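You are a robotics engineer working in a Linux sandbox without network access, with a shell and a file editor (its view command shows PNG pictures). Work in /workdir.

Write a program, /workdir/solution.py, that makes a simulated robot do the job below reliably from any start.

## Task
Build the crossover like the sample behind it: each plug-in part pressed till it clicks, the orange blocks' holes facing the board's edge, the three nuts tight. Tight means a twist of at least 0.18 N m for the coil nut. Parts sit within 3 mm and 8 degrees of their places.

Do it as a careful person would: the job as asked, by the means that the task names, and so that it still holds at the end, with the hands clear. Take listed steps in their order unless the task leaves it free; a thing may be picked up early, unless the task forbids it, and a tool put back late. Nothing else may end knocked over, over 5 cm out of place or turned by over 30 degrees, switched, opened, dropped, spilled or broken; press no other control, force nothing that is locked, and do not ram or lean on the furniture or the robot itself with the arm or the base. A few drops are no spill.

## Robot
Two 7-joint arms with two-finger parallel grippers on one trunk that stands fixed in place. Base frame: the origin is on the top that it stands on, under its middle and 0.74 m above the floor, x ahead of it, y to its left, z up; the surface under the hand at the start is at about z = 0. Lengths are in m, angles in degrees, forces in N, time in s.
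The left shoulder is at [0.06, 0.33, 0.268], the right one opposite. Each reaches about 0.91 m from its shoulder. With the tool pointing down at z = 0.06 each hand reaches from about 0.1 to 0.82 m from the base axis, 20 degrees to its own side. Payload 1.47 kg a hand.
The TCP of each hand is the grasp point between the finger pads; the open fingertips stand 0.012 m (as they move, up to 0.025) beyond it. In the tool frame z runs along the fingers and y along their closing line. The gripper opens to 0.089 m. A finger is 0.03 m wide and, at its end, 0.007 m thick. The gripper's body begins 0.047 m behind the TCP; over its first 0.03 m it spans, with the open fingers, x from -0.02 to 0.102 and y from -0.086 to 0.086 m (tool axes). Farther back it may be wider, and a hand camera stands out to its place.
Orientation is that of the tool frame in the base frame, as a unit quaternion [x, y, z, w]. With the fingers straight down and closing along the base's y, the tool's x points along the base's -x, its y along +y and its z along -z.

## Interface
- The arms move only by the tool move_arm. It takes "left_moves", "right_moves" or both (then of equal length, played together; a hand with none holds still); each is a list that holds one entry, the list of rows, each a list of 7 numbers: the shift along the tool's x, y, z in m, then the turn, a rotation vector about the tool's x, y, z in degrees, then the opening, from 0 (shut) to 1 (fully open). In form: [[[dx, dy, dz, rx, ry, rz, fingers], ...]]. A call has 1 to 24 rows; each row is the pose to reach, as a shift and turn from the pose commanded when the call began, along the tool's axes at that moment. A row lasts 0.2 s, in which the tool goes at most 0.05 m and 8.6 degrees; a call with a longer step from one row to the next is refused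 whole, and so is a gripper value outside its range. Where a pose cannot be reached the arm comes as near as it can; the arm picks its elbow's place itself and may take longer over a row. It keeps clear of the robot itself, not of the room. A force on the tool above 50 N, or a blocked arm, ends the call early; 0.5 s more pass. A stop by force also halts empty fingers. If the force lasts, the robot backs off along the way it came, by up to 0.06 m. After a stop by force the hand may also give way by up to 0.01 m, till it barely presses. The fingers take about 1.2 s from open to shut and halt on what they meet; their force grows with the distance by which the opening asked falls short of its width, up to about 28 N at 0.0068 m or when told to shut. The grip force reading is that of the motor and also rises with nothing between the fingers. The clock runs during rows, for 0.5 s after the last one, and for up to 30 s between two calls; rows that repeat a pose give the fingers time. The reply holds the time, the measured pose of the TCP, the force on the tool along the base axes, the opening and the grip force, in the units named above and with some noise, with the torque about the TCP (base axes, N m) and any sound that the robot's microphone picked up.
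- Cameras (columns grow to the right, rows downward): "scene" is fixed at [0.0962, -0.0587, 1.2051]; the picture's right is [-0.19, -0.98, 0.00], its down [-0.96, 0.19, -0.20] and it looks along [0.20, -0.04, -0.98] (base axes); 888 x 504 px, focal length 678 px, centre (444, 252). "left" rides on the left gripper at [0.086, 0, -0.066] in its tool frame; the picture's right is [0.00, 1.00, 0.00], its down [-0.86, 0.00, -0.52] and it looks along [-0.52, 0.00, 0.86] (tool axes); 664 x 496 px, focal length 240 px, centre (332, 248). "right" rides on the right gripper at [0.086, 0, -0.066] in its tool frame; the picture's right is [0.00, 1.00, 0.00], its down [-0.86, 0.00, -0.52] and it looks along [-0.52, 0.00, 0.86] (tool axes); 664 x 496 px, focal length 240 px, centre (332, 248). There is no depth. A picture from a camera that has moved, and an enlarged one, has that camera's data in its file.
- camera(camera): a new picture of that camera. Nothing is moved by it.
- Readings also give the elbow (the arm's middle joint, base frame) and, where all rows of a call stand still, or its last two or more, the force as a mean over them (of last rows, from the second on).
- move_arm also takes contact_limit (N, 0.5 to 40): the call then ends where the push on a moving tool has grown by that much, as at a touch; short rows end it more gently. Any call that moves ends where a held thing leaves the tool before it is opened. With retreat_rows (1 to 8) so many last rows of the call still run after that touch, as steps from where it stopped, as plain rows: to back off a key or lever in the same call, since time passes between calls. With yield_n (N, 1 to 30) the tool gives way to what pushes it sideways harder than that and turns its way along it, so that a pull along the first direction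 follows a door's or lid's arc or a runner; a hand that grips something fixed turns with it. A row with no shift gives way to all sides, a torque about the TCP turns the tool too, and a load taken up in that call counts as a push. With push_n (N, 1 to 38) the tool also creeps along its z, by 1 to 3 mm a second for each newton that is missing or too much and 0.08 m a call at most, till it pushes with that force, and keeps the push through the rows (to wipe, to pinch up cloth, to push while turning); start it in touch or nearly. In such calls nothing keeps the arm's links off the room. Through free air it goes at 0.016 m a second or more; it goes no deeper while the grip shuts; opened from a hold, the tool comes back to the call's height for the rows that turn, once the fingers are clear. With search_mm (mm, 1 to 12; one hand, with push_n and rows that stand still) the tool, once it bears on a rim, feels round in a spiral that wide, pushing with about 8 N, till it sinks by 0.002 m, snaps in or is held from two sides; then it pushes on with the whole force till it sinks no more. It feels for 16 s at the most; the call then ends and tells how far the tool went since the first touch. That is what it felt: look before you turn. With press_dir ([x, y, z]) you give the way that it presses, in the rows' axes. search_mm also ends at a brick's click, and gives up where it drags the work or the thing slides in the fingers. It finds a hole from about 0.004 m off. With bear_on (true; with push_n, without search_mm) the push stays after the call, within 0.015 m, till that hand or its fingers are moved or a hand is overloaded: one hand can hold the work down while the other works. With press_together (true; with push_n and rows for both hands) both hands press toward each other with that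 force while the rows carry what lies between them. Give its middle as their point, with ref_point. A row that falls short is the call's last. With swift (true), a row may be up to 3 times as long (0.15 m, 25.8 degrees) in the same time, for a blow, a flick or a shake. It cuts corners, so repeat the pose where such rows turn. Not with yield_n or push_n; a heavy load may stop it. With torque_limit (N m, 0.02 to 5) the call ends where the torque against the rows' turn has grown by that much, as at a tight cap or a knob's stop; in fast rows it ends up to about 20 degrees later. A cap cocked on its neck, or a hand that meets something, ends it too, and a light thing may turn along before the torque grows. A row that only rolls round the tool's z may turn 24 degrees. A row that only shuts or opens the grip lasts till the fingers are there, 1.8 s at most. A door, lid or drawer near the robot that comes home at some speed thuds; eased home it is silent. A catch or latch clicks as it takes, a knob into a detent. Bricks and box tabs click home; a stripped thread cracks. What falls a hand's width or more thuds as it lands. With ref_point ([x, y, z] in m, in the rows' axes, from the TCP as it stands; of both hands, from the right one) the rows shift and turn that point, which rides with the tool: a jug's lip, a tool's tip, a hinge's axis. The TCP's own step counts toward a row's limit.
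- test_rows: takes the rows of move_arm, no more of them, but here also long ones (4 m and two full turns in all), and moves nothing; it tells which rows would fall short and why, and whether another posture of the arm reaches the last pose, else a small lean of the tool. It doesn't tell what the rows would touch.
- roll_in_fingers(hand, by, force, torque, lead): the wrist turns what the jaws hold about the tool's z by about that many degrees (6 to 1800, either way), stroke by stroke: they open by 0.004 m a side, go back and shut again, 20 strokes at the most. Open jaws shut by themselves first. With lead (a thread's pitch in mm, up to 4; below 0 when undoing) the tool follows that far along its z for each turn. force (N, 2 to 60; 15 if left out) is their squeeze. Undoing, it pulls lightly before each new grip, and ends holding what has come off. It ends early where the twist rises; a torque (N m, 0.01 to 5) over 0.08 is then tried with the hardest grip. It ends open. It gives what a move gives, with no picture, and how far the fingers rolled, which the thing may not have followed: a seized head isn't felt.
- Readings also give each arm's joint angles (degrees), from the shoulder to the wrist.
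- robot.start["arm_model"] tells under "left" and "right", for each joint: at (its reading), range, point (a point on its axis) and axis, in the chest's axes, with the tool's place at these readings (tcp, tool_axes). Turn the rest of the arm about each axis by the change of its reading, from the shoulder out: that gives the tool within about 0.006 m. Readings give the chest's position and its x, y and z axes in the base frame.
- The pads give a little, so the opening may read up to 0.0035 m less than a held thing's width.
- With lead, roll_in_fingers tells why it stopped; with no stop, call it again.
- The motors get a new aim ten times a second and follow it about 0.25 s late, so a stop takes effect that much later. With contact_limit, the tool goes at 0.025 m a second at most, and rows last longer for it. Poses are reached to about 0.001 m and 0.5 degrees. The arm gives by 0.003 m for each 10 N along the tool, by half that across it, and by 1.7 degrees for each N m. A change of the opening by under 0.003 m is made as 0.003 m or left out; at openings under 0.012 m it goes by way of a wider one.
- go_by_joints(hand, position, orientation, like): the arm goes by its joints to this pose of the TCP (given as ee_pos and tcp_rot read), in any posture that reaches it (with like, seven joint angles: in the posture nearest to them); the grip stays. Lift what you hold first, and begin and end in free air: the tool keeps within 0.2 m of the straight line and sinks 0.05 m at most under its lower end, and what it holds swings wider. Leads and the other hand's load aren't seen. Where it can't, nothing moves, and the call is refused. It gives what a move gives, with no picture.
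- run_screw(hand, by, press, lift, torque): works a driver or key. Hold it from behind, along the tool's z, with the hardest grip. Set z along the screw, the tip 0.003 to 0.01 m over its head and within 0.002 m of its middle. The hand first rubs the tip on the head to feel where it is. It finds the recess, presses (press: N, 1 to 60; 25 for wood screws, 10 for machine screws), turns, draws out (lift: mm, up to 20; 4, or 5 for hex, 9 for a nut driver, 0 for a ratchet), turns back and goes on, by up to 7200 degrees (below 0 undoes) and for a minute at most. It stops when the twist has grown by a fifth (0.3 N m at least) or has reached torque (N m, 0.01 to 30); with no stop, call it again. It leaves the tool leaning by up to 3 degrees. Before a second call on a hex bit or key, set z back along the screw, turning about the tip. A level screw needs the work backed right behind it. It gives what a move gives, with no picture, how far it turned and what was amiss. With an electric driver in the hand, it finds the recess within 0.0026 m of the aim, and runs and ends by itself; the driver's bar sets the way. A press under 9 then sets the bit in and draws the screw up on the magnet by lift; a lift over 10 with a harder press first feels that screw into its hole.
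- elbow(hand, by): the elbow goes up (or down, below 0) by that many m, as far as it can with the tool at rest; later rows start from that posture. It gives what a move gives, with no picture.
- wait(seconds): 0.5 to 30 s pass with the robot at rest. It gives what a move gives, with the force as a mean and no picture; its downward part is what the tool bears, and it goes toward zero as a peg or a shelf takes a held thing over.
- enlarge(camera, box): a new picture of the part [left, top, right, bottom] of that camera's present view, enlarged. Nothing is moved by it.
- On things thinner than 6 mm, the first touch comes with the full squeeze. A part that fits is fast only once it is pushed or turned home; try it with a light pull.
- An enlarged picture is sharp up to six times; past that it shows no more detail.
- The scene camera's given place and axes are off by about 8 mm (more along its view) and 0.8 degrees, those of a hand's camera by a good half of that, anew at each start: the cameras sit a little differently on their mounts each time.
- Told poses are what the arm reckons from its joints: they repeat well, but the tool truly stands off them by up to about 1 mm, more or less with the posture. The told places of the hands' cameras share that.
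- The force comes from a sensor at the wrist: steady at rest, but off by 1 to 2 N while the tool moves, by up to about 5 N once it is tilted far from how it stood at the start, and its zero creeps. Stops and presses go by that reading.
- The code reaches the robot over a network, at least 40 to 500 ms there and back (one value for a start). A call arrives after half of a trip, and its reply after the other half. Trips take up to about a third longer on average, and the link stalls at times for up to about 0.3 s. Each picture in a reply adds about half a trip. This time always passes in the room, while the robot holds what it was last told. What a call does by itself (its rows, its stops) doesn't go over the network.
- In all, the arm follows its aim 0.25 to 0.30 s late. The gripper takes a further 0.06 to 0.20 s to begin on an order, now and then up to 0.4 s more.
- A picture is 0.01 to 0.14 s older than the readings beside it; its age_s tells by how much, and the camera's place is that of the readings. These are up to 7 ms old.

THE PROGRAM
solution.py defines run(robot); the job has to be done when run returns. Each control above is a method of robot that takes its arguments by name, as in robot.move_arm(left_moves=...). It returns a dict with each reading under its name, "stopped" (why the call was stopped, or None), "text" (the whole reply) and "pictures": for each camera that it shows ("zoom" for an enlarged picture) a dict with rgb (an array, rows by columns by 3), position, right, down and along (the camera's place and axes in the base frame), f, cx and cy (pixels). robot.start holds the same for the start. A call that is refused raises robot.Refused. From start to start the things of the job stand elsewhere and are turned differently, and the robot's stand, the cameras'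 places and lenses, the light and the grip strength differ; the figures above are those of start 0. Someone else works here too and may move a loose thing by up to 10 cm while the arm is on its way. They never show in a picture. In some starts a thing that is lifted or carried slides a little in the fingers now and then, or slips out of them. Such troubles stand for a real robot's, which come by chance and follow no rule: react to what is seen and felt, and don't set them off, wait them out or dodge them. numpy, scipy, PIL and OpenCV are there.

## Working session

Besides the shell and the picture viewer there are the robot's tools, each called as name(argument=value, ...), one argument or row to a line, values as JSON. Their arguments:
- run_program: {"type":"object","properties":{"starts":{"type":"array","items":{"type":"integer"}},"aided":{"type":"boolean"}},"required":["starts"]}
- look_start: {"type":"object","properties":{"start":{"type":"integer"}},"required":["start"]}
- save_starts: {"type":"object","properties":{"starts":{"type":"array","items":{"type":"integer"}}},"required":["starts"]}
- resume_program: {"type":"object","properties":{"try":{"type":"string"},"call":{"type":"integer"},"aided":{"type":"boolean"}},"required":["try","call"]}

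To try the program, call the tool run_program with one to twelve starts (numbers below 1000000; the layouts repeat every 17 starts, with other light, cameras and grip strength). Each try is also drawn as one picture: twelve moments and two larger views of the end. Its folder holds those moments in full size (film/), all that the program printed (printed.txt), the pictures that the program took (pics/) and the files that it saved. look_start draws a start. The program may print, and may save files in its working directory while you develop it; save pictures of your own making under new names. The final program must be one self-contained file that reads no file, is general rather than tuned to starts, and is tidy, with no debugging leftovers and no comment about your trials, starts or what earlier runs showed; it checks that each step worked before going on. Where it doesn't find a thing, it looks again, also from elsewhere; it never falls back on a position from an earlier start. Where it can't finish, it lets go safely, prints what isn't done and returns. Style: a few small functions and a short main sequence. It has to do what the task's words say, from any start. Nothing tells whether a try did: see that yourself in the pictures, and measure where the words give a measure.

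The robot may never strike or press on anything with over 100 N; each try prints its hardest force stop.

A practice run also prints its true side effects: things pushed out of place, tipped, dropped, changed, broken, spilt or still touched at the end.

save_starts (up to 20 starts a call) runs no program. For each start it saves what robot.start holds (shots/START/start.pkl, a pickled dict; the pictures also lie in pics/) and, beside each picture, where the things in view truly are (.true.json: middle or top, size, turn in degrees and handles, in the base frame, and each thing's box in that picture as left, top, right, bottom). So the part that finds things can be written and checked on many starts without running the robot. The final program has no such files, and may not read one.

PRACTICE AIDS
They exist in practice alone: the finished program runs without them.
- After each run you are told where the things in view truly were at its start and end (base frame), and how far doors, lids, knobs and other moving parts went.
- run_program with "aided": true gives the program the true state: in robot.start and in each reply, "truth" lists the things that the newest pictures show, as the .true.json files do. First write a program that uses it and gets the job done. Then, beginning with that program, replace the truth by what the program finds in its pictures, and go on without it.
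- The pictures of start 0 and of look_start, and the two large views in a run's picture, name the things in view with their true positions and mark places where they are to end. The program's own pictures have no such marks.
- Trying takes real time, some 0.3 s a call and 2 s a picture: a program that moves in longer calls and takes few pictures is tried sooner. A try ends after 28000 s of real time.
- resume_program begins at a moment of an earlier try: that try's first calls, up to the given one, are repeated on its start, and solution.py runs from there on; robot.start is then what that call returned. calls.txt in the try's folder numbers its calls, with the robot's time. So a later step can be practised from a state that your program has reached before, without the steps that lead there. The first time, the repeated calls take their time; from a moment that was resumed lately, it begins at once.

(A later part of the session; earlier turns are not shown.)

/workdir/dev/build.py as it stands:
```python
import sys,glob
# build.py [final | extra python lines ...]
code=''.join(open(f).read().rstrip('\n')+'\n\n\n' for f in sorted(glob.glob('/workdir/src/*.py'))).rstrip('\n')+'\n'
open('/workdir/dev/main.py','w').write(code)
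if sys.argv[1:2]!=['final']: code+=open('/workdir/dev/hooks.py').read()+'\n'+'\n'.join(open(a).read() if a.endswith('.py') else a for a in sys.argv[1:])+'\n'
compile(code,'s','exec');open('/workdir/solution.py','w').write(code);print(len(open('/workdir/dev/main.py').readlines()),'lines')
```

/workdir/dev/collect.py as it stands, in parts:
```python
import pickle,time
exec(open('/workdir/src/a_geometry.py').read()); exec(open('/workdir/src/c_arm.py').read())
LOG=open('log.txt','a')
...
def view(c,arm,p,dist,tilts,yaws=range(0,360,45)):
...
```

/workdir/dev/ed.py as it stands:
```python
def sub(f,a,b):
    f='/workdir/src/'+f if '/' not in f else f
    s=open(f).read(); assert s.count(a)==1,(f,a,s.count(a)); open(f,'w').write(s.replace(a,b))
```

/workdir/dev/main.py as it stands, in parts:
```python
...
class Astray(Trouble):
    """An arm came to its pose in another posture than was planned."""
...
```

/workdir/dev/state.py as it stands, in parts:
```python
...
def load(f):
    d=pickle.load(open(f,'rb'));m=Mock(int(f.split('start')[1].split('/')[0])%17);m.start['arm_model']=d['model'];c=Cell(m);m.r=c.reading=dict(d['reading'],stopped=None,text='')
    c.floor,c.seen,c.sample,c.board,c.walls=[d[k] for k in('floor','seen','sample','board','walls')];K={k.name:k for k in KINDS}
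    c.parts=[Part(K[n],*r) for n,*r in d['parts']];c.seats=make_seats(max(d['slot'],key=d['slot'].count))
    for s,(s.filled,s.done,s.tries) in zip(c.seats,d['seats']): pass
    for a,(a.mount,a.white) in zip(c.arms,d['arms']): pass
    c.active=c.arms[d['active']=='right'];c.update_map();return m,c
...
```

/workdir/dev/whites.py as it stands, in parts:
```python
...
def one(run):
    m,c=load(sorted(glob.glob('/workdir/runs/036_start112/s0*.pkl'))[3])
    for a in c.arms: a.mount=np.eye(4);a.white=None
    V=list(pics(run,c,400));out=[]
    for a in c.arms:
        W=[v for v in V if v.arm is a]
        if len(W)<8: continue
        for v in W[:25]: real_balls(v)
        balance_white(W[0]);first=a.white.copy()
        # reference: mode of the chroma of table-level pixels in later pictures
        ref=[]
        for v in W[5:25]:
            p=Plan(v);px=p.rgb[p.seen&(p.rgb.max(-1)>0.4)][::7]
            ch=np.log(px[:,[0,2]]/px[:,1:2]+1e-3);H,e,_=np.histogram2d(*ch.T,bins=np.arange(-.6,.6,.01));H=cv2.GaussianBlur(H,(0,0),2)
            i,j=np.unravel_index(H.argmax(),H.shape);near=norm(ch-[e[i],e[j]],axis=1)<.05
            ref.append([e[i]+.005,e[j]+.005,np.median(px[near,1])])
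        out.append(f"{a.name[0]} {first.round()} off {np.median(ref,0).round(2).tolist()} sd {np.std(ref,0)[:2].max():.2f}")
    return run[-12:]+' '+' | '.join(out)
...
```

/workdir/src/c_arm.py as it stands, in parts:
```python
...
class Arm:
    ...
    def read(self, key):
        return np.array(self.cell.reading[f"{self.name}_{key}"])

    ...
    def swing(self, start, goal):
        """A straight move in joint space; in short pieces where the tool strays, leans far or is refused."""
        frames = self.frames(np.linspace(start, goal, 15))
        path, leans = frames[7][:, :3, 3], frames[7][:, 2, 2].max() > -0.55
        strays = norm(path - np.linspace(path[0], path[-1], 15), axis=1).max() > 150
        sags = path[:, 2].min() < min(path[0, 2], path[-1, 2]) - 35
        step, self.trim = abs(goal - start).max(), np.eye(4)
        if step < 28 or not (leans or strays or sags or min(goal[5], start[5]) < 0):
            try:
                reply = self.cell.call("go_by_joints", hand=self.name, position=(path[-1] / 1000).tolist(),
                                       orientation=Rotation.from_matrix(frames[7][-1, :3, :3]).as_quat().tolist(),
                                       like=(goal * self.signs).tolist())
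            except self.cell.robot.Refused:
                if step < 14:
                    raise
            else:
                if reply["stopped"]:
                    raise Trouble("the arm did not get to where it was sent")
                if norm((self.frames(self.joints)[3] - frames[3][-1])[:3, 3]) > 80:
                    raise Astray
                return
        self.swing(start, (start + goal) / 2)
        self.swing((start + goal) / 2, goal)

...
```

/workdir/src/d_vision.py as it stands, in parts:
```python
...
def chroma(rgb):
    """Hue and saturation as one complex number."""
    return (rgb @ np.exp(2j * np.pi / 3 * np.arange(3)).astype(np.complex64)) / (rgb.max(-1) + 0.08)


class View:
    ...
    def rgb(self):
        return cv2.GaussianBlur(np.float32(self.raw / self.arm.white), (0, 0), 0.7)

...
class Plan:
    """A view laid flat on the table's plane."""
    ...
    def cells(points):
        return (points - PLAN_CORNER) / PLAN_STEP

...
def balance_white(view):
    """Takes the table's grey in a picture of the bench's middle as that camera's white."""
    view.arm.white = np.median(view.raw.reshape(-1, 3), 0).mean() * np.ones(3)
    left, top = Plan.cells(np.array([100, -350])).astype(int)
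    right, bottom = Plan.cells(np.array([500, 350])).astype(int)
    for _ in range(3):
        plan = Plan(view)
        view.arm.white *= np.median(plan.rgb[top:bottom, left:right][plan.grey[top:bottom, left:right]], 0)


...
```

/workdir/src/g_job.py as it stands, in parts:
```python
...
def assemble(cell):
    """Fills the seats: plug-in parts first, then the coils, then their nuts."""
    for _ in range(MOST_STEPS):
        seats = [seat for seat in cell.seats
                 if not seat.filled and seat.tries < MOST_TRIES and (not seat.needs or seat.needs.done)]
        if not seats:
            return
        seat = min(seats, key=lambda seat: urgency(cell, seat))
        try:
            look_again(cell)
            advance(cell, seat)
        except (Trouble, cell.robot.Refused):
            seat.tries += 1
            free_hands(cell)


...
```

```bash
cd /workdir; cd dev; python - <<'E'
from ed import sub
sub('d_vision.py','''    """Takes the table's grey in a picture of the bench's middle as that camera's white."""
    view.arm.white = np.median(view.raw.reshape(-1, 3), 0).mean() * np.ones(3)
    left, top = Plan.cells(np.array([100, -350])).astype(int)
    right, bottom = Plan.cells(np.array([500, 350])).astype(int)
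    for _ in range(3):
        plan = Plan(view)
        view.arm.white *= np.median(plan.rgb[top:bottom, left:right][plan.grey[top:bottom, left:right]], 0)
''','''    """Takes the commonest colour in a picture of the bench's middle, the table's, as that camera's white."""
    view.arm.white = np.full(3, 128.0)
    left, top = Plan.cells(np.array([60, -400])).astype(int)
    right, bottom = Plan.cells(np.array([540, 400])).astype(int)
    plan, middle = Plan(view), np.s_[top:bottom:3, left:right:3]
    colours = plan.rgb[middle][plan.seen[middle]]
    tints = chroma(colours)
    tint = max(tints[::100], key=lambda tint: (abs(tints - tint) < 0.04).sum())
    view.arm.white *= np.median(colours[abs(tints - tint) < 0.08], 0)
''')
s=open('whites.py').read()
s=s.replace('''out.append(f"{a.name[0]} {first.round()} off {np.median(ref,0).round(2).tolist()} sd {np.std(ref,0)[:2].max():.2f}")''','''p=Plan(W[0]);l,t=Plan.cells(np.array([60,-400])).astype(int);r,b=Plan.cells(np.array([540,400])).astype(int);ch=p.chroma[t:b:3,l:r:3][p.seen[t:b:3,l:r:3]]
        cnt=np.array([(abs(ch-x)<.04).mean() for x in ch[::100]]);far=abs(ch[::100])>.12
        out.append(f"{a.name[0]} {first.round()} {np.median(ref,0).round(2).tolist()} {cnt.max():.2f}/{cnt[far].max():.2f}")''')
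open('whites.py','w').write(s)
E
cd ..; python dev/build.py final; timeout 560 python dev/whites.py 038 036 033; ls -v runs/038_start180/pics/*right.png | head -3
```

```text
1641 lines
038_start170 l [150. 152. 155.] [0.01, 0.01, 1.06] 0.67/0.10 | r [124. 128. 132.] [0.01, 0.01, 1.13] 0.67/0.10
038_start171 l [ 96. 106. 116.] [0.01, 0.01, 1.06] 0.74/0.05 | r [109. 119. 132.] [0.01, -0.0, 1.15] 0.75/0.06
038_start172 l [152. 152. 151.] [-0.0, 0.01, 0.95] 0.78/0.06 | r [126. 128. 129.] [0.01, 0.01, 1.14] 0.78/0.05
038_start173 l [114. 123. 135.] [-0.0, 0.02, 0.89] 0.75/0.05 | r [115. 122. 134.] [0.01, -0.0, 1.09] 0.75/0.07
038_start174 l [ 92.  98. 108.] [0.01, -0.0, 1.05] 0.72/0.07 | r [127. 123. 127.] [0.01, -0.0, 1.05] 0.74/0.07
038_start175 l [143. 152. 166.] [-0.01, 0.01, 0.94] 0.81/0.05 | r [130. 140. 147.] [-0.0, 0.01, 0.96] 0.83/0.05
038_start176 l [138. 147. 159.] [0.01, 0.01, 1.0] 0.70/0.08 | r [139. 143. 152.] [-0.0, 0.01, 1.12] 0.71/0.09
038_start177 l [117. 121. 132.] [-0.0, 0.01, 0.99] 0.77/0.06 | r [118. 124. 137.] [-0.0, 0.0, 1.04] 0.77/0.05
038_start178 l [140. 150. 160.] [0.01, 0.01, 1.08] 0.74/0.06 | r [118. 131. 141.] [0.01, 0.01, 1.05] 0.74/0.06
038_start179 l [129. 132. 139.] [0.01, 0.01, 1.07] 0.73/0.06 | r [150. 156. 166.] [0.01, 0.01, 1.01] 0.74/0.07
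038_start180 l [143. 148. 154.] [-0.0, 0.01, 1.06] 0.70/0.10 | r [141. 176. 207.] [0.01, 0.01, 0.94] 0.69/0.08
038_start181 l [111. 122. 133.] [0.01, -0.0, 1.05] 0.77/0.06 | r [112. 122. 133.] [0.01, -0.0, 1.14] 0.78/0.05
036_start104 l [105. 106. 109.] [0.01, -0.0, 1.08] 0.77/0.06 | r [133. 132. 139.] [-0.0, -0.0, 1.11] 0.78/0.06
036_start105 l [120. 120. 124.] [-0.0, 0.01, 0.91] 0.75/0.08 | r [108. 112. 114.] [0.01, 0.01, 1.1] 0.75/0.07
036_start106 l [129. 133. 134.] [-0.0, 0.01, 0.92] 0.73/0.07 | r [120. 127. 132.] [0.01, 0.01, 1.1] 0.73/0.07
036_start107 l [141. 141. 146.] [-0.0, 0.01, 0.84] 0.82/0.05 | r [139. 143. 146.] [-0.0, 0.01, 0.9] 0.81/0.06
036_start108 l [124. 125. 134.] [-0.0, 0.01, 0.99] 0.70/0.08 | r [132. 136. 146.] [0.01, -0.0, 1.09] 0.70/0.09
036_start109 l [124. 130. 136.] [-0.0, 0.01, 0.98] 0.78/0.06 | r [ 97. 105. 112.] [0.01, 0.01, 1.22] 0.77/0.04
036_start110 l [129. 128. 135.] [0.01, 0.01, 1.02] 0.74/0.07 | r [124. 124. 128.] [-0.0, 0.01, 1.01] 0.74/0.06
036_start111 l [125. 131. 140.] [0.01, 0.01, 0.9] 0.74/0.06 | r [136. 142. 153.] [0.01, 0.01, 1.05] 0.74/0.07
036_start112 l [121. 127. 138.] [0.01, -0.0, 1.05] 0.70/0.10 | r [119. 120. 126.] [-0.0, -0.0, 1.08] 0.70/0.09
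036_start113 l [141. 150. 159.] [0.01, -0.0, 0.93] 0.77/0.06 | r [156. 157. 164.] [0.01, -0.0, 1.22] 0.78/0.06
036_start115 l [106. 114. 121.] [0.01, -0.0, 1.06] 0.80/0.05 | r [ 98. 103. 107.] [0.01, -0.0, 1.13] 0.80/0.04
036_start118 l [101. 108. 118.] [0.01, -0.0, 1.09] 0.72/0.09 | r [131. 119. 119.] [0.01, -0.0, 0.97] 0.73/0.09
/033_start44 l [183. 183. 193.] [-0.0, 0.01, 0.81] 0.71/0.07 | r [157. 153. 159.] [0.01, 0.01, 1.11] 0.70/0.10
/033_start51 l [143. 154. 168.] [-0.0, 0.01, 1.03] 0.67/0.09 | r [111. 115. 122.] [0.01, -0.0, 1.16] 0.68/0.09
/033_start52 l [104. 107. 115.] [0.01, 0.01, 1.08] 0.74/0.06 | r [136. 143. 153.] [-0.0, -0.0, 1.15] 0.76/0.06
/033_start66 l [119. 129. 140.] [-0.0, 0.02, 0.8] 0.75/0.05 | r [128. 134. 138.] [0.01, 0.01, 0.98] 0.75/0.06
/033_start68 l [ 97. 102. 107.] [0.01, -0.0, 1.05] 0.66/0.09 | r [124. 124. 123.] [0.01, -0.0, 1.1] 0.68/0.09
/033_start80 l [106. 110. 111.] [-0.0, 0.02, 0.85] 0.74/0.05 | r [109. 116. 121.] [0.01, 0.01, 1.12] 0.74/0.06
/033_start81 l [131. 137. 147.] [0.01, 0.01, 1.05] 0.80/0.06 | r [116. 119. 125.] [0.01, -0.0, 1.21] 0.80/0.05
/033_start82 l [112. 117. 129.] [0.01, 0.01, 1.15] 0.71/0.08 | r [127. 133. 147.] [0.01, 0.01, 1.0] 0.72/0.07
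/033_start83 l [120. 126. 144.] [-0.0, 0.01, 0.91] 0.76/0.07 | r [121. 131. 153.] [0.01, -0.0, 0.97] 0.76/0.05
/033_start84 l [139. 136. 132.] [-0.0, 0.01, 0.94] 0.74/0.10 | r [120. 119. 120.] [-0.0, 0.01, 1.11] 0.73/0.09
/033_start97 l [107. 114. 124.] [-0.0, 0.01, 1.03] 0.75/0.07 | r [114. 120. 131.] [-0.0, 0.01, 1.08] 0.75/0.06
/033_start99 l [139. 144. 153.] [0.01, 0.01, 1.14] 0.72/0.08 | r [151. 156. 166.] [0.01, 0.01, 1.1] 0.72/0.07
runs/038_start180/pics/000_right.png
runs/038_start180/pics/042_right.png
runs/038_start180/pics/046_right.png
```

```bash
cd /workdir
cd dev; python - <<'E'
from ed import sub
sub('g_job.py','''        except (Trouble, cell.robot.Refused):
            seat.tries += 1
''','''        except (Trouble, cell.robot.Refused) as trouble:
            print(f"Setback: {trouble}")
            seat.tries += 1
''')
sub('c_arm.py','''                    raise Astray
''','''                    raise Astray("the arm took another posture")
''')
E
df -h /workdir | tail -1
```

```text
/dev/vda        252G   12G   70G  15% /
```

save_starts(
  starts=[300,301,302,303,304,305,306,307,308,309,310,311,312,313,314,315,316,317,318,319],
)

```text
shots/300: start.pkl, pics/000_scene.true.json, pics/000_right.true.json, pics/000_left.true.json
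shots/301: start.pkl, pics/000_scene.true.json, pics/000_right.true.json, pics/000_left.true.json
shots/302: start.pkl, pics/000_scene.true.json, pics/000_right.true.json, pics/000_left.true.json
shots/303: start.pkl, pics/000_scene.true.json, pics/000_right.true.json, pics/000_left.true.json
shots/304: start.pkl, pics/000_scene.true.json, pics/000_right.true.json, pics/000_left.true.json
shots/305: start.pkl, pics/000_scene.true.json, pics/000_right.true.json, pics/000_left.true.json
shots/306: start.pkl, pics/000_scene.true.json, pics/000_right.true.json, pics/000_left.true.json
shots/307: start.pkl, pics/000_scene.true.json, pics/000_right.true.json, pics/000_left.true.json
shots/308: start.pkl, pics/000_scene.true.json, pics/000_right.true.json, pics/000_left.true.json
shots/309: start.pkl, pics/000_scene.true.json, pics/000_right.true.json, pics/000_left.true.json
shots/310: start.pkl, pics/000_scene.true.json, pics/000_right.true.json, pics/000_left.true.json
shots/311: start.pkl, pics/000_scene.true.json, pics/000_right.true.json, pics/000_left.true.json
shots/312: start.pkl, pics/000_scene.true.json, pics/000_right.true.json, pics/000_left.true.json
shots/313: start.pkl, pics/000_scene.true.json, pics/000_right.true.json, pics/000_left.true.json
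shots/314: start.pkl, pics/000_scene.true.json, pics/000_right.true.json, pics/000_left.true.json
shots/315: start.pkl, pics/000_scene.true.json, pics/000_right.true.json, pics/000_left.true.json
shots/316: start.pkl, pics/000_scene.true.json, pics/000_right.true.json, pics/000_left.true.json
shots/317: start.pkl, pics/000_scene.true.json, pics/000_right.true.json, pics/000_left.true.json
shots/318: start.pkl, pics/000_scene.true.json, pics/000_right.true.json, pics/000_left.true.json
shots/319: start.pkl, pics/000_scene.true.json, pics/000_right.true.json, pics/000_left.true.json
```

save_starts(
  starts=[320,321,322,323,324,325,326,327,328,329,330,331,332,333,334,335,336,337,338,339],
)

```text
shots/320: start.pkl, pics/000_scene.true.json, pics/000_right.true.json, pics/000_left.true.json
shots/321: start.pkl, pics/000_scene.true.json, pics/000_right.true.json, pics/000_left.true.json
shots/322: start.pkl, pics/000_scene.true.json, pics/000_right.true.json, pics/000_left.true.json
shots/323: start.pkl, pics/000_scene.true.json, pics/000_right.true.json, pics/000_left.true.json
shots/324: start.pkl, pics/000_scene.true.json, pics/000_right.true.json, pics/000_left.true.json
shots/325: start.pkl, pics/000_scene.true.json, pics/000_right.true.json, pics/000_left.true.json
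shots/326: start.pkl, pics/000_scene.true.json, pics/000_right.true.json, pics/000_left.true.json
shots/327: start.pkl, pics/000_scene.true.json, pics/000_right.true.json, pics/000_left.true.json
shots/328: start.pkl, pics/000_scene.true.json, pics/000_right.true.json, pics/000_left.true.json
shots/329: start.pkl, pics/000_scene.true.json, pics/000_right.true.json, pics/000_left.true.json
shots/330: start.pkl, pics/000_scene.true.json, pics/000_right.true.json, pics/000_left.true.json
shots/331: start.pkl, pics/000_scene.true.json, pics/000_right.true.json, pics/000_left.true.json
shots/332: start.pkl, pics/000_scene.true.json, pics/000_right.true.json, pics/000_left.true.json
shots/333: start.pkl, pics/000_scene.true.json, pics/000_right.true.json, pics/000_left.true.json
shots/334: start.pkl, pics/000_scene.true.json, pics/000_right.true.json, pics/000_left.true.json
shots/335: start.pkl, pics/000_scene.true.json, pics/000_right.true.json, pics/000_left.true.json
shots/336: start.pkl, pics/000_scene.true.json, pics/000_right.true.json, pics/000_left.true.json
shots/337: start.pkl, pics/000_scene.true.json, pics/000_right.true.json, pics/000_left.true.json
shots/338: start.pkl, pics/000_scene.true.json, pics/000_right.true.json, pics/000_left.true.json
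shots/339: start.pkl, pics/000_scene.true.json, pics/000_right.true.json, pics/000_left.true.json
```

save_starts(
  starts=[340,341,342,343,344,345,346,347,348,349,350,351,352,353,354,355,356,357,358,359],
)

```text
shots/340: start.pkl, pics/000_scene.true.json, pics/000_right.true.json, pics/000_left.true.json
shots/341: start.pkl, pics/000_scene.true.json, pics/000_right.true.json, pics/000_left.true.json
shots/342: start.pkl, pics/000_scene.true.json, pics/000_right.true.json, pics/000_left.true.json
shots/343: start.pkl, pics/000_scene.true.json, pics/000_right.true.json, pics/000_left.true.json
shots/344: start.pkl, pics/000_scene.true.json, pics/000_right.true.json, pics/000_left.true.json
shots/345: start.pkl, pics/000_scene.true.json, pics/000_right.true.json, pics/000_left.true.json
shots/346: start.pkl, pics/000_scene.true.json, pics/000_right.true.json, pics/000_left.true.json
shots/347: start.pkl, pics/000_scene.true.json, pics/000_right.true.json, pics/000_left.true.json
shots/348: start.pkl, pics/000_scene.true.json, pics/000_right.true.json, pics/000_left.true.json
shots/349: start.pkl, pics/000_scene.true.json, pics/000_right.true.json, pics/000_left.true.json
shots/350: start.pkl, pics/000_scene.true.json, pics/000_right.true.json, pics/000_left.true.json
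shots/351: start.pkl, pics/000_scene.true.json, pics/000_right.true.json, pics/000_left.true.json
shots/352: start.pkl, pics/000_scene.true.json, pics/000_right.true.json, pics/000_left.true.json
shots/353: start.pkl, pics/000_scene.true.json, pics/000_right.true.json, pics/000_left.true.json
shots/354: start.pkl, pics/000_scene.true.json, pics/000_right.true.json, pics/000_left.true.json
shots/355: start.pkl, pics/000_scene.true.json, pics/000_right.true.json, pics/000_left.true.json
shots/356: start.pkl, pics/000_scene.true.json, pics/000_right.true.json, pics/000_left.true.json
shots/357: start.pkl, pics/000_scene.true.json, pics/000_right.true.json, pics/000_left.true.json
shots/358: start.pkl, pics/000_scene.true.json, pics/000_right.true.json, pics/000_left.true.json
shots/359: start.pkl, pics/000_scene.true.json, pics/000_right.true.json, pics/000_left.true.json
```

save_starts(
  starts=[360,361,362,363,364,365,366,367,368,369,370,371,372,373,374,375,376,377,378,379],
)

```text
shots/360: start.pkl, pics/000_scene.true.json, pics/000_right.true.json, pics/000_left.true.json
shots/361: start.pkl, pics/000_scene.true.json, pics/000_right.true.json, pics/000_left.true.json
shots/362: start.pkl, pics/000_scene.true.json, pics/000_right.true.json, pics/000_left.true.json
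shots/363: start.pkl, pics/000_scene.true.json, pics/000_right.true.json, pics/000_left.true.json
shots/364: start.pkl, pics/000_scene.true.json, pics/000_right.true.json, pics/000_left.true.json
shots/365: start.pkl, pics/000_scene.true.json, pics/000_right.true.json, pics/000_left.true.json
shots/366: start.pkl, pics/000_scene.true.json, pics/000_right.true.json, pics/000_left.true.json
shots/367: start.pkl, pics/000_scene.true.json, pics/000_right.true.json, pics/000_left.true.json
shots/368: start.pkl, pics/000_scene.true.json, pics/000_right.true.json, pics/000_left.true.json
shots/369: start.pkl, pics/000_scene.true.json, pics/000_right.true.json, pics/000_left.true.json
shots/370: start.pkl, pics/000_scene.true.json, pics/000_right.true.json, pics/000_left.true.json
shots/371: start.pkl, pics/000_scene.true.json, pics/000_right.true.json, pics/000_left.true.json
shots/372: start.pkl, pics/000_scene.true.json, pics/000_right.true.json, pics/000_left.true.json
shots/373: start.pkl, pics/000_scene.true.json, pics/000_right.true.json, pics/000_left.true.json
shots/374: start.pkl, pics/000_scene.true.json, pics/000_right.true.json, pics/000_left.true.json
shots/375: start.pkl, pics/000_scene.true.json, pics/000_right.true.json, pics/000_left.true.json
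shots/376: start.pkl, pics/000_scene.true.json, pics/000_right.true.json, pics/000_left.true.json
shots/377: start.pkl, pics/000_scene.true.json, pics/000_right.true.json, pics/000_left.true.json
shots/378: start.pkl, pics/000_scene.true.json, pics/000_right.true.json, pics/000_left.true.json
shots/379: start.pkl, pics/000_scene.true.json, pics/000_right.true.json, pics/000_left.true.json
```

save_starts(
  starts=[380,381,382,383,384,385,386,387,388,389,390,391,392,393,394,395,396,397,398,399],
)

```text
shots/380: start.pkl, pics/000_scene.true.json, pics/000_right.true.json, pics/000_left.true.json
shots/381: start.pkl, pics/000_scene.true.json, pics/000_right.true.json, pics/000_left.true.json
shots/382: start.pkl, pics/000_scene.true.json, pics/000_right.true.json, pics/000_left.true.json
shots/383: start.pkl, pics/000_scene.true.json, pics/000_right.true.json, pics/000_left.true.json
shots/384: start.pkl, pics/000_scene.true.json, pics/000_right.true.json, pics/000_left.true.json
shots/385: start.pkl, pics/000_scene.true.json, pics/000_right.true.json, pics/000_left.true.json
shots/386: start.pkl, pics/000_scene.true.json, pics/000_right.true.json, pics/000_left.true.json
shots/387: start.pkl, pics/000_scene.true.json, pics/000_right.true.json, pics/000_left.true.json
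shots/388: start.pkl, pics/000_scene.true.json, pics/000_right.true.json, pics/000_left.true.json
shots/389: start.pkl, pics/000_scene.true.json, pics/000_right.true.json, pics/000_left.true.json
shots/390: start.pkl, pics/000_scene.true.json, pics/000_right.true.json, pics/000_left.true.json
shots/391: start.pkl, pics/000_scene.true.json, pics/000_right.true.json, pics/000_left.true.json
shots/392: start.pkl, pics/000_scene.true.json, pics/000_right.true.json, pics/000_left.true.json
shots/393: start.pkl, pics/000_scene.true.json, pics/000_right.true.json, pics/000_left.true.json
shots/394: start.pkl, pics/000_scene.true.json, pics/000_right.true.json, pics/000_left.true.json
shots/395: start.pkl, pics/000_scene.true.json, pics/000_right.true.json, pics/000_left.true.json
shots/396: start.pkl, pics/000_scene.true.json, pics/000_right.true.json, pics/000_left.true.json
shots/397: start.pkl, pics/000_scene.true.json, pics/000_right.true.json, pics/000_left.true.json
shots/398: start.pkl, pics/000_scene.true.json, pics/000_right.true.json, pics/000_left.true.json
shots/399: start.pkl, pics/000_scene.true.json, pics/000_right.true.json, pics/000_left.true.json
```

save_starts(
  starts=[400,401,402,403,404,405,406,407,408,409,410,411,412,413,414,415,416,417,418,419],
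)

```text
shots/400: start.pkl, pics/000_scene.true.json, pics/000_right.true.json, pics/000_left.true.json
shots/401: start.pkl, pics/000_scene.true.json, pics/000_right.true.json, pics/000_left.true.json
shots/402: start.pkl, pics/000_scene.true.json, pics/000_right.true.json, pics/000_left.true.json
shots/403: start.pkl, pics/000_scene.true.json, pics/000_right.true.json, pics/000_left.true.json
shots/404: start.pkl, pics/000_scene.true.json, pics/000_right.true.json, pics/000_left.true.json
shots/405: start.pkl, pics/000_scene.true.json, pics/000_right.true.json, pics/000_left.true.json
shots/406: start.pkl, pics/000_scene.true.json, pics/000_right.true.json, pics/000_left.true.json
shots/407: start.pkl, pics/000_scene.true.json, pics/000_right.true.json, pics/000_left.true.json
shots/408: start.pkl, pics/000_scene.true.json, pics/000_right.true.json, pics/000_left.true.json
shots/409: start.pkl, pics/000_scene.true.json, pics/000_right.true.json, pics/000_left.true.json
shots/410: start.pkl, pics/000_scene.true.json, pics/000_right.true.json, pics/000_left.true.json
shots/411: start.pkl, pics/000_scene.true.json, pics/000_right.true.json, pics/000_left.true.json
shots/412: start.pkl, pics/000_scene.true.json, pics/000_right.true.json, pics/000_left.true.json
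shots/413: start.pkl, pics/000_scene.true.json, pics/000_right.true.json, pics/000_left.true.json
shots/414: start.pkl, pics/000_scene.true.json, pics/000_right.true.json, pics/000_left.true.json
shots/415: start.pkl, pics/000_scene.true.json, pics/000_right.true.json, pics/000_left.true.json
shots/416: start.pkl, pics/000_scene.true.json, pics/000_right.true.json, pics/000_left.true.json
shots/417: start.pkl, pics/000_scene.true.json, pics/000_right.true.json, pics/000_left.true.json
shots/418: start.pkl, pics/000_scene.true.json, pics/000_right.true.json, pics/000_left.true.json
shots/419: start.pkl, pics/000_scene.true.json, pics/000_right.true.json, pics/000_left.true.json
```

```bash
cd /workdir; cat > dev/camstats.py <<'E'
import pickle,numpy as np,cv2,glob
R=[]
for s in range(300,420):
    st=pickle.load(open(f'/workdir/shots/{s}/start.pkl','rb'))
    for cam in('left','right'):
        p=st['pictures'][cam];a=p['rgb'].astype(np.float32);b=cv2.GaussianBlur(a,(0,0),1.5)
        px=b[150:380,100:560].reshape(-1,3)[::5];px=px[px.max(1)>60];ch=np.log(px[:,[0,2]]/(px[:,1:2]+1)+1e-3)
        H,e,_=np.histogram2d(*ch.T,bins=np.arange(-.6,.6,.01));H=cv2.GaussianBlur(H,(0,0),2);i,j=np.unravel_index(H.argmax(),H.shape)
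        near=np.linalg.norm(ch-[e[i],e[j]],axis=1)<.05
        res=(a-b)[150:380,100:560].reshape(-1,3);noise=1.48*np.median(abs(res))
        g=a[...,1];g1=cv2.GaussianBlur(g,(0,0),.7);g2=cv2.GaussianBlur(g,(0,0),2.5)
        gr=lambda x:np.hypot(*np.gradient(x));m=gr(g2)>np.percentile(gr(g2),98)
        R.append((s,cam=='right',e[i],e[j],np.median(px[near,1]),noise,np.percentile(gr(g1)[m]/gr(g2)[m],80),p['f']))
R=np.array(R);np.set_printoptions(precision=2,suppress=True,linewidth=200)
for k,n in enumerate(['r/g','b/g','bright','noise','sharp','f'],2):
    o=np.argsort(R[:,k]);print(n,np.percentile(R[:,k],[5,50,95]),'low',[(int(r[0]),'lr'[int(r[1])],round(float(r[k]),2)) for r in R[o[:4]]],'high',[(int(r[0]),'lr'[int(r[1])],round(float(r[k]),2)) for r in R[o[::-1][:4]]])
E
python dev/camstats.py
```

```text
r/g [-0.1  -0.05  0.01] low [(399, 'r', -0.21), (365, 'r', -0.16), (391, 'l', -0.16), (307, 'l', -0.15)] high [(336, 'l', 0.08), (348, 'l', 0.08), (414, 'r', 0.07), (413, 'r', 0.06)]
b/g [-0.01  0.04  0.12] low [(315, 'l', -0.04), (363, 'r', -0.04), (348, 'l', -0.04), (375, 'r', -0.03)] high [(371, 'l', 0.14), (391, 'l', 0.14), (415, 'l', 0.13), (415, 'r', 0.13)]
bright [ 94.75 124.19 157.66] low [(393, 'l', 77.71), (320, 'l', 80.48), (384, 'l', 87.04), (406, 'l', 89.23)] high [(385, 'r', 184.95), (328, 'r', 176.65), (335, 'r', 175.29), (331, 'r', 175.11)]
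noise [1.01 1.69 2.82] low [(418, 'l', 0.81), (326, 'l', 0.85), (350, 'l', 0.86), (351, 'r', 0.88)] high [(391, 'l', 3.14), (382, 'l', 3.11), (391, 'r', 3.07), (418, 'r', 3.06)]
sharp [2.14 2.58 2.97] low [(374, 'r', 2.07), (348, 'r', 2.07), (355, 'l', 2.08), (350, 'r', 2.1)] high [(409, 'l', 3.07), (339, 'r', 3.04), (395, 'l', 3.03), (372, 'l', 3.03)]
f [239.7 239.7 239.7] low [(300, 'l', 239.7), (300, 'r', 239.7), (301, 'l', 239.7), (301, 'r', 239.7)] high [(419, 'r', 239.7), (419, 'l', 239.7), (418, 'r', 239.7), (418, 'l', 239.7)]
```

```bash
cd /workdir
python dev/build.py; cp -r src bak/src039; cat dev/sum.py
```

```text
1642 lines
import sys,re,glob
for f in sorted(glob.glob(f'/workdir/runs/{sys.argv[1]}*/log.txt')):
    L=open(f).read().split('\n');cnt=lambda k:sum(k in l for l in L)
    print('#',f[14:-8],'plans',cnt(' plan '),'fitted',cnt('FITTED'),'search',cnt('SEARCH'),'refused',cnt('REFUSED'),'real',re.findall(r'(\d+)r\]',''.join(L))[-1]);name='';last=None;rep=0
    for l in L:
        o=None
        if '== fill' in l: name=l.split('fill ')[1].split(' [')[0][:10]
        elif 'TROUBLE' in l: o=f"{name}: {l.split('TROUBLE')[1].strip()[:60]}"
        elif 'SLIP' in l: o=name+' '+re.sub(r'array|\s+','',l.split('SLIP')[1])[:50]
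        elif 'END' in l or 'DEVIATES' in l or 'thud' in l or 'crack' in l or ('FITTED' in l and 'False' in l) or 'above 50' in l or 'Error' in l or 'out of reach' in l or 'blocked' in l: o=name+' '+l.split('] ',1)[-1][:210]
        if o and o==last: rep+=1;continue
        if o:
            if rep: print('      x',rep);rep=0
            print('  ',l.split()[0],o);last=o
```

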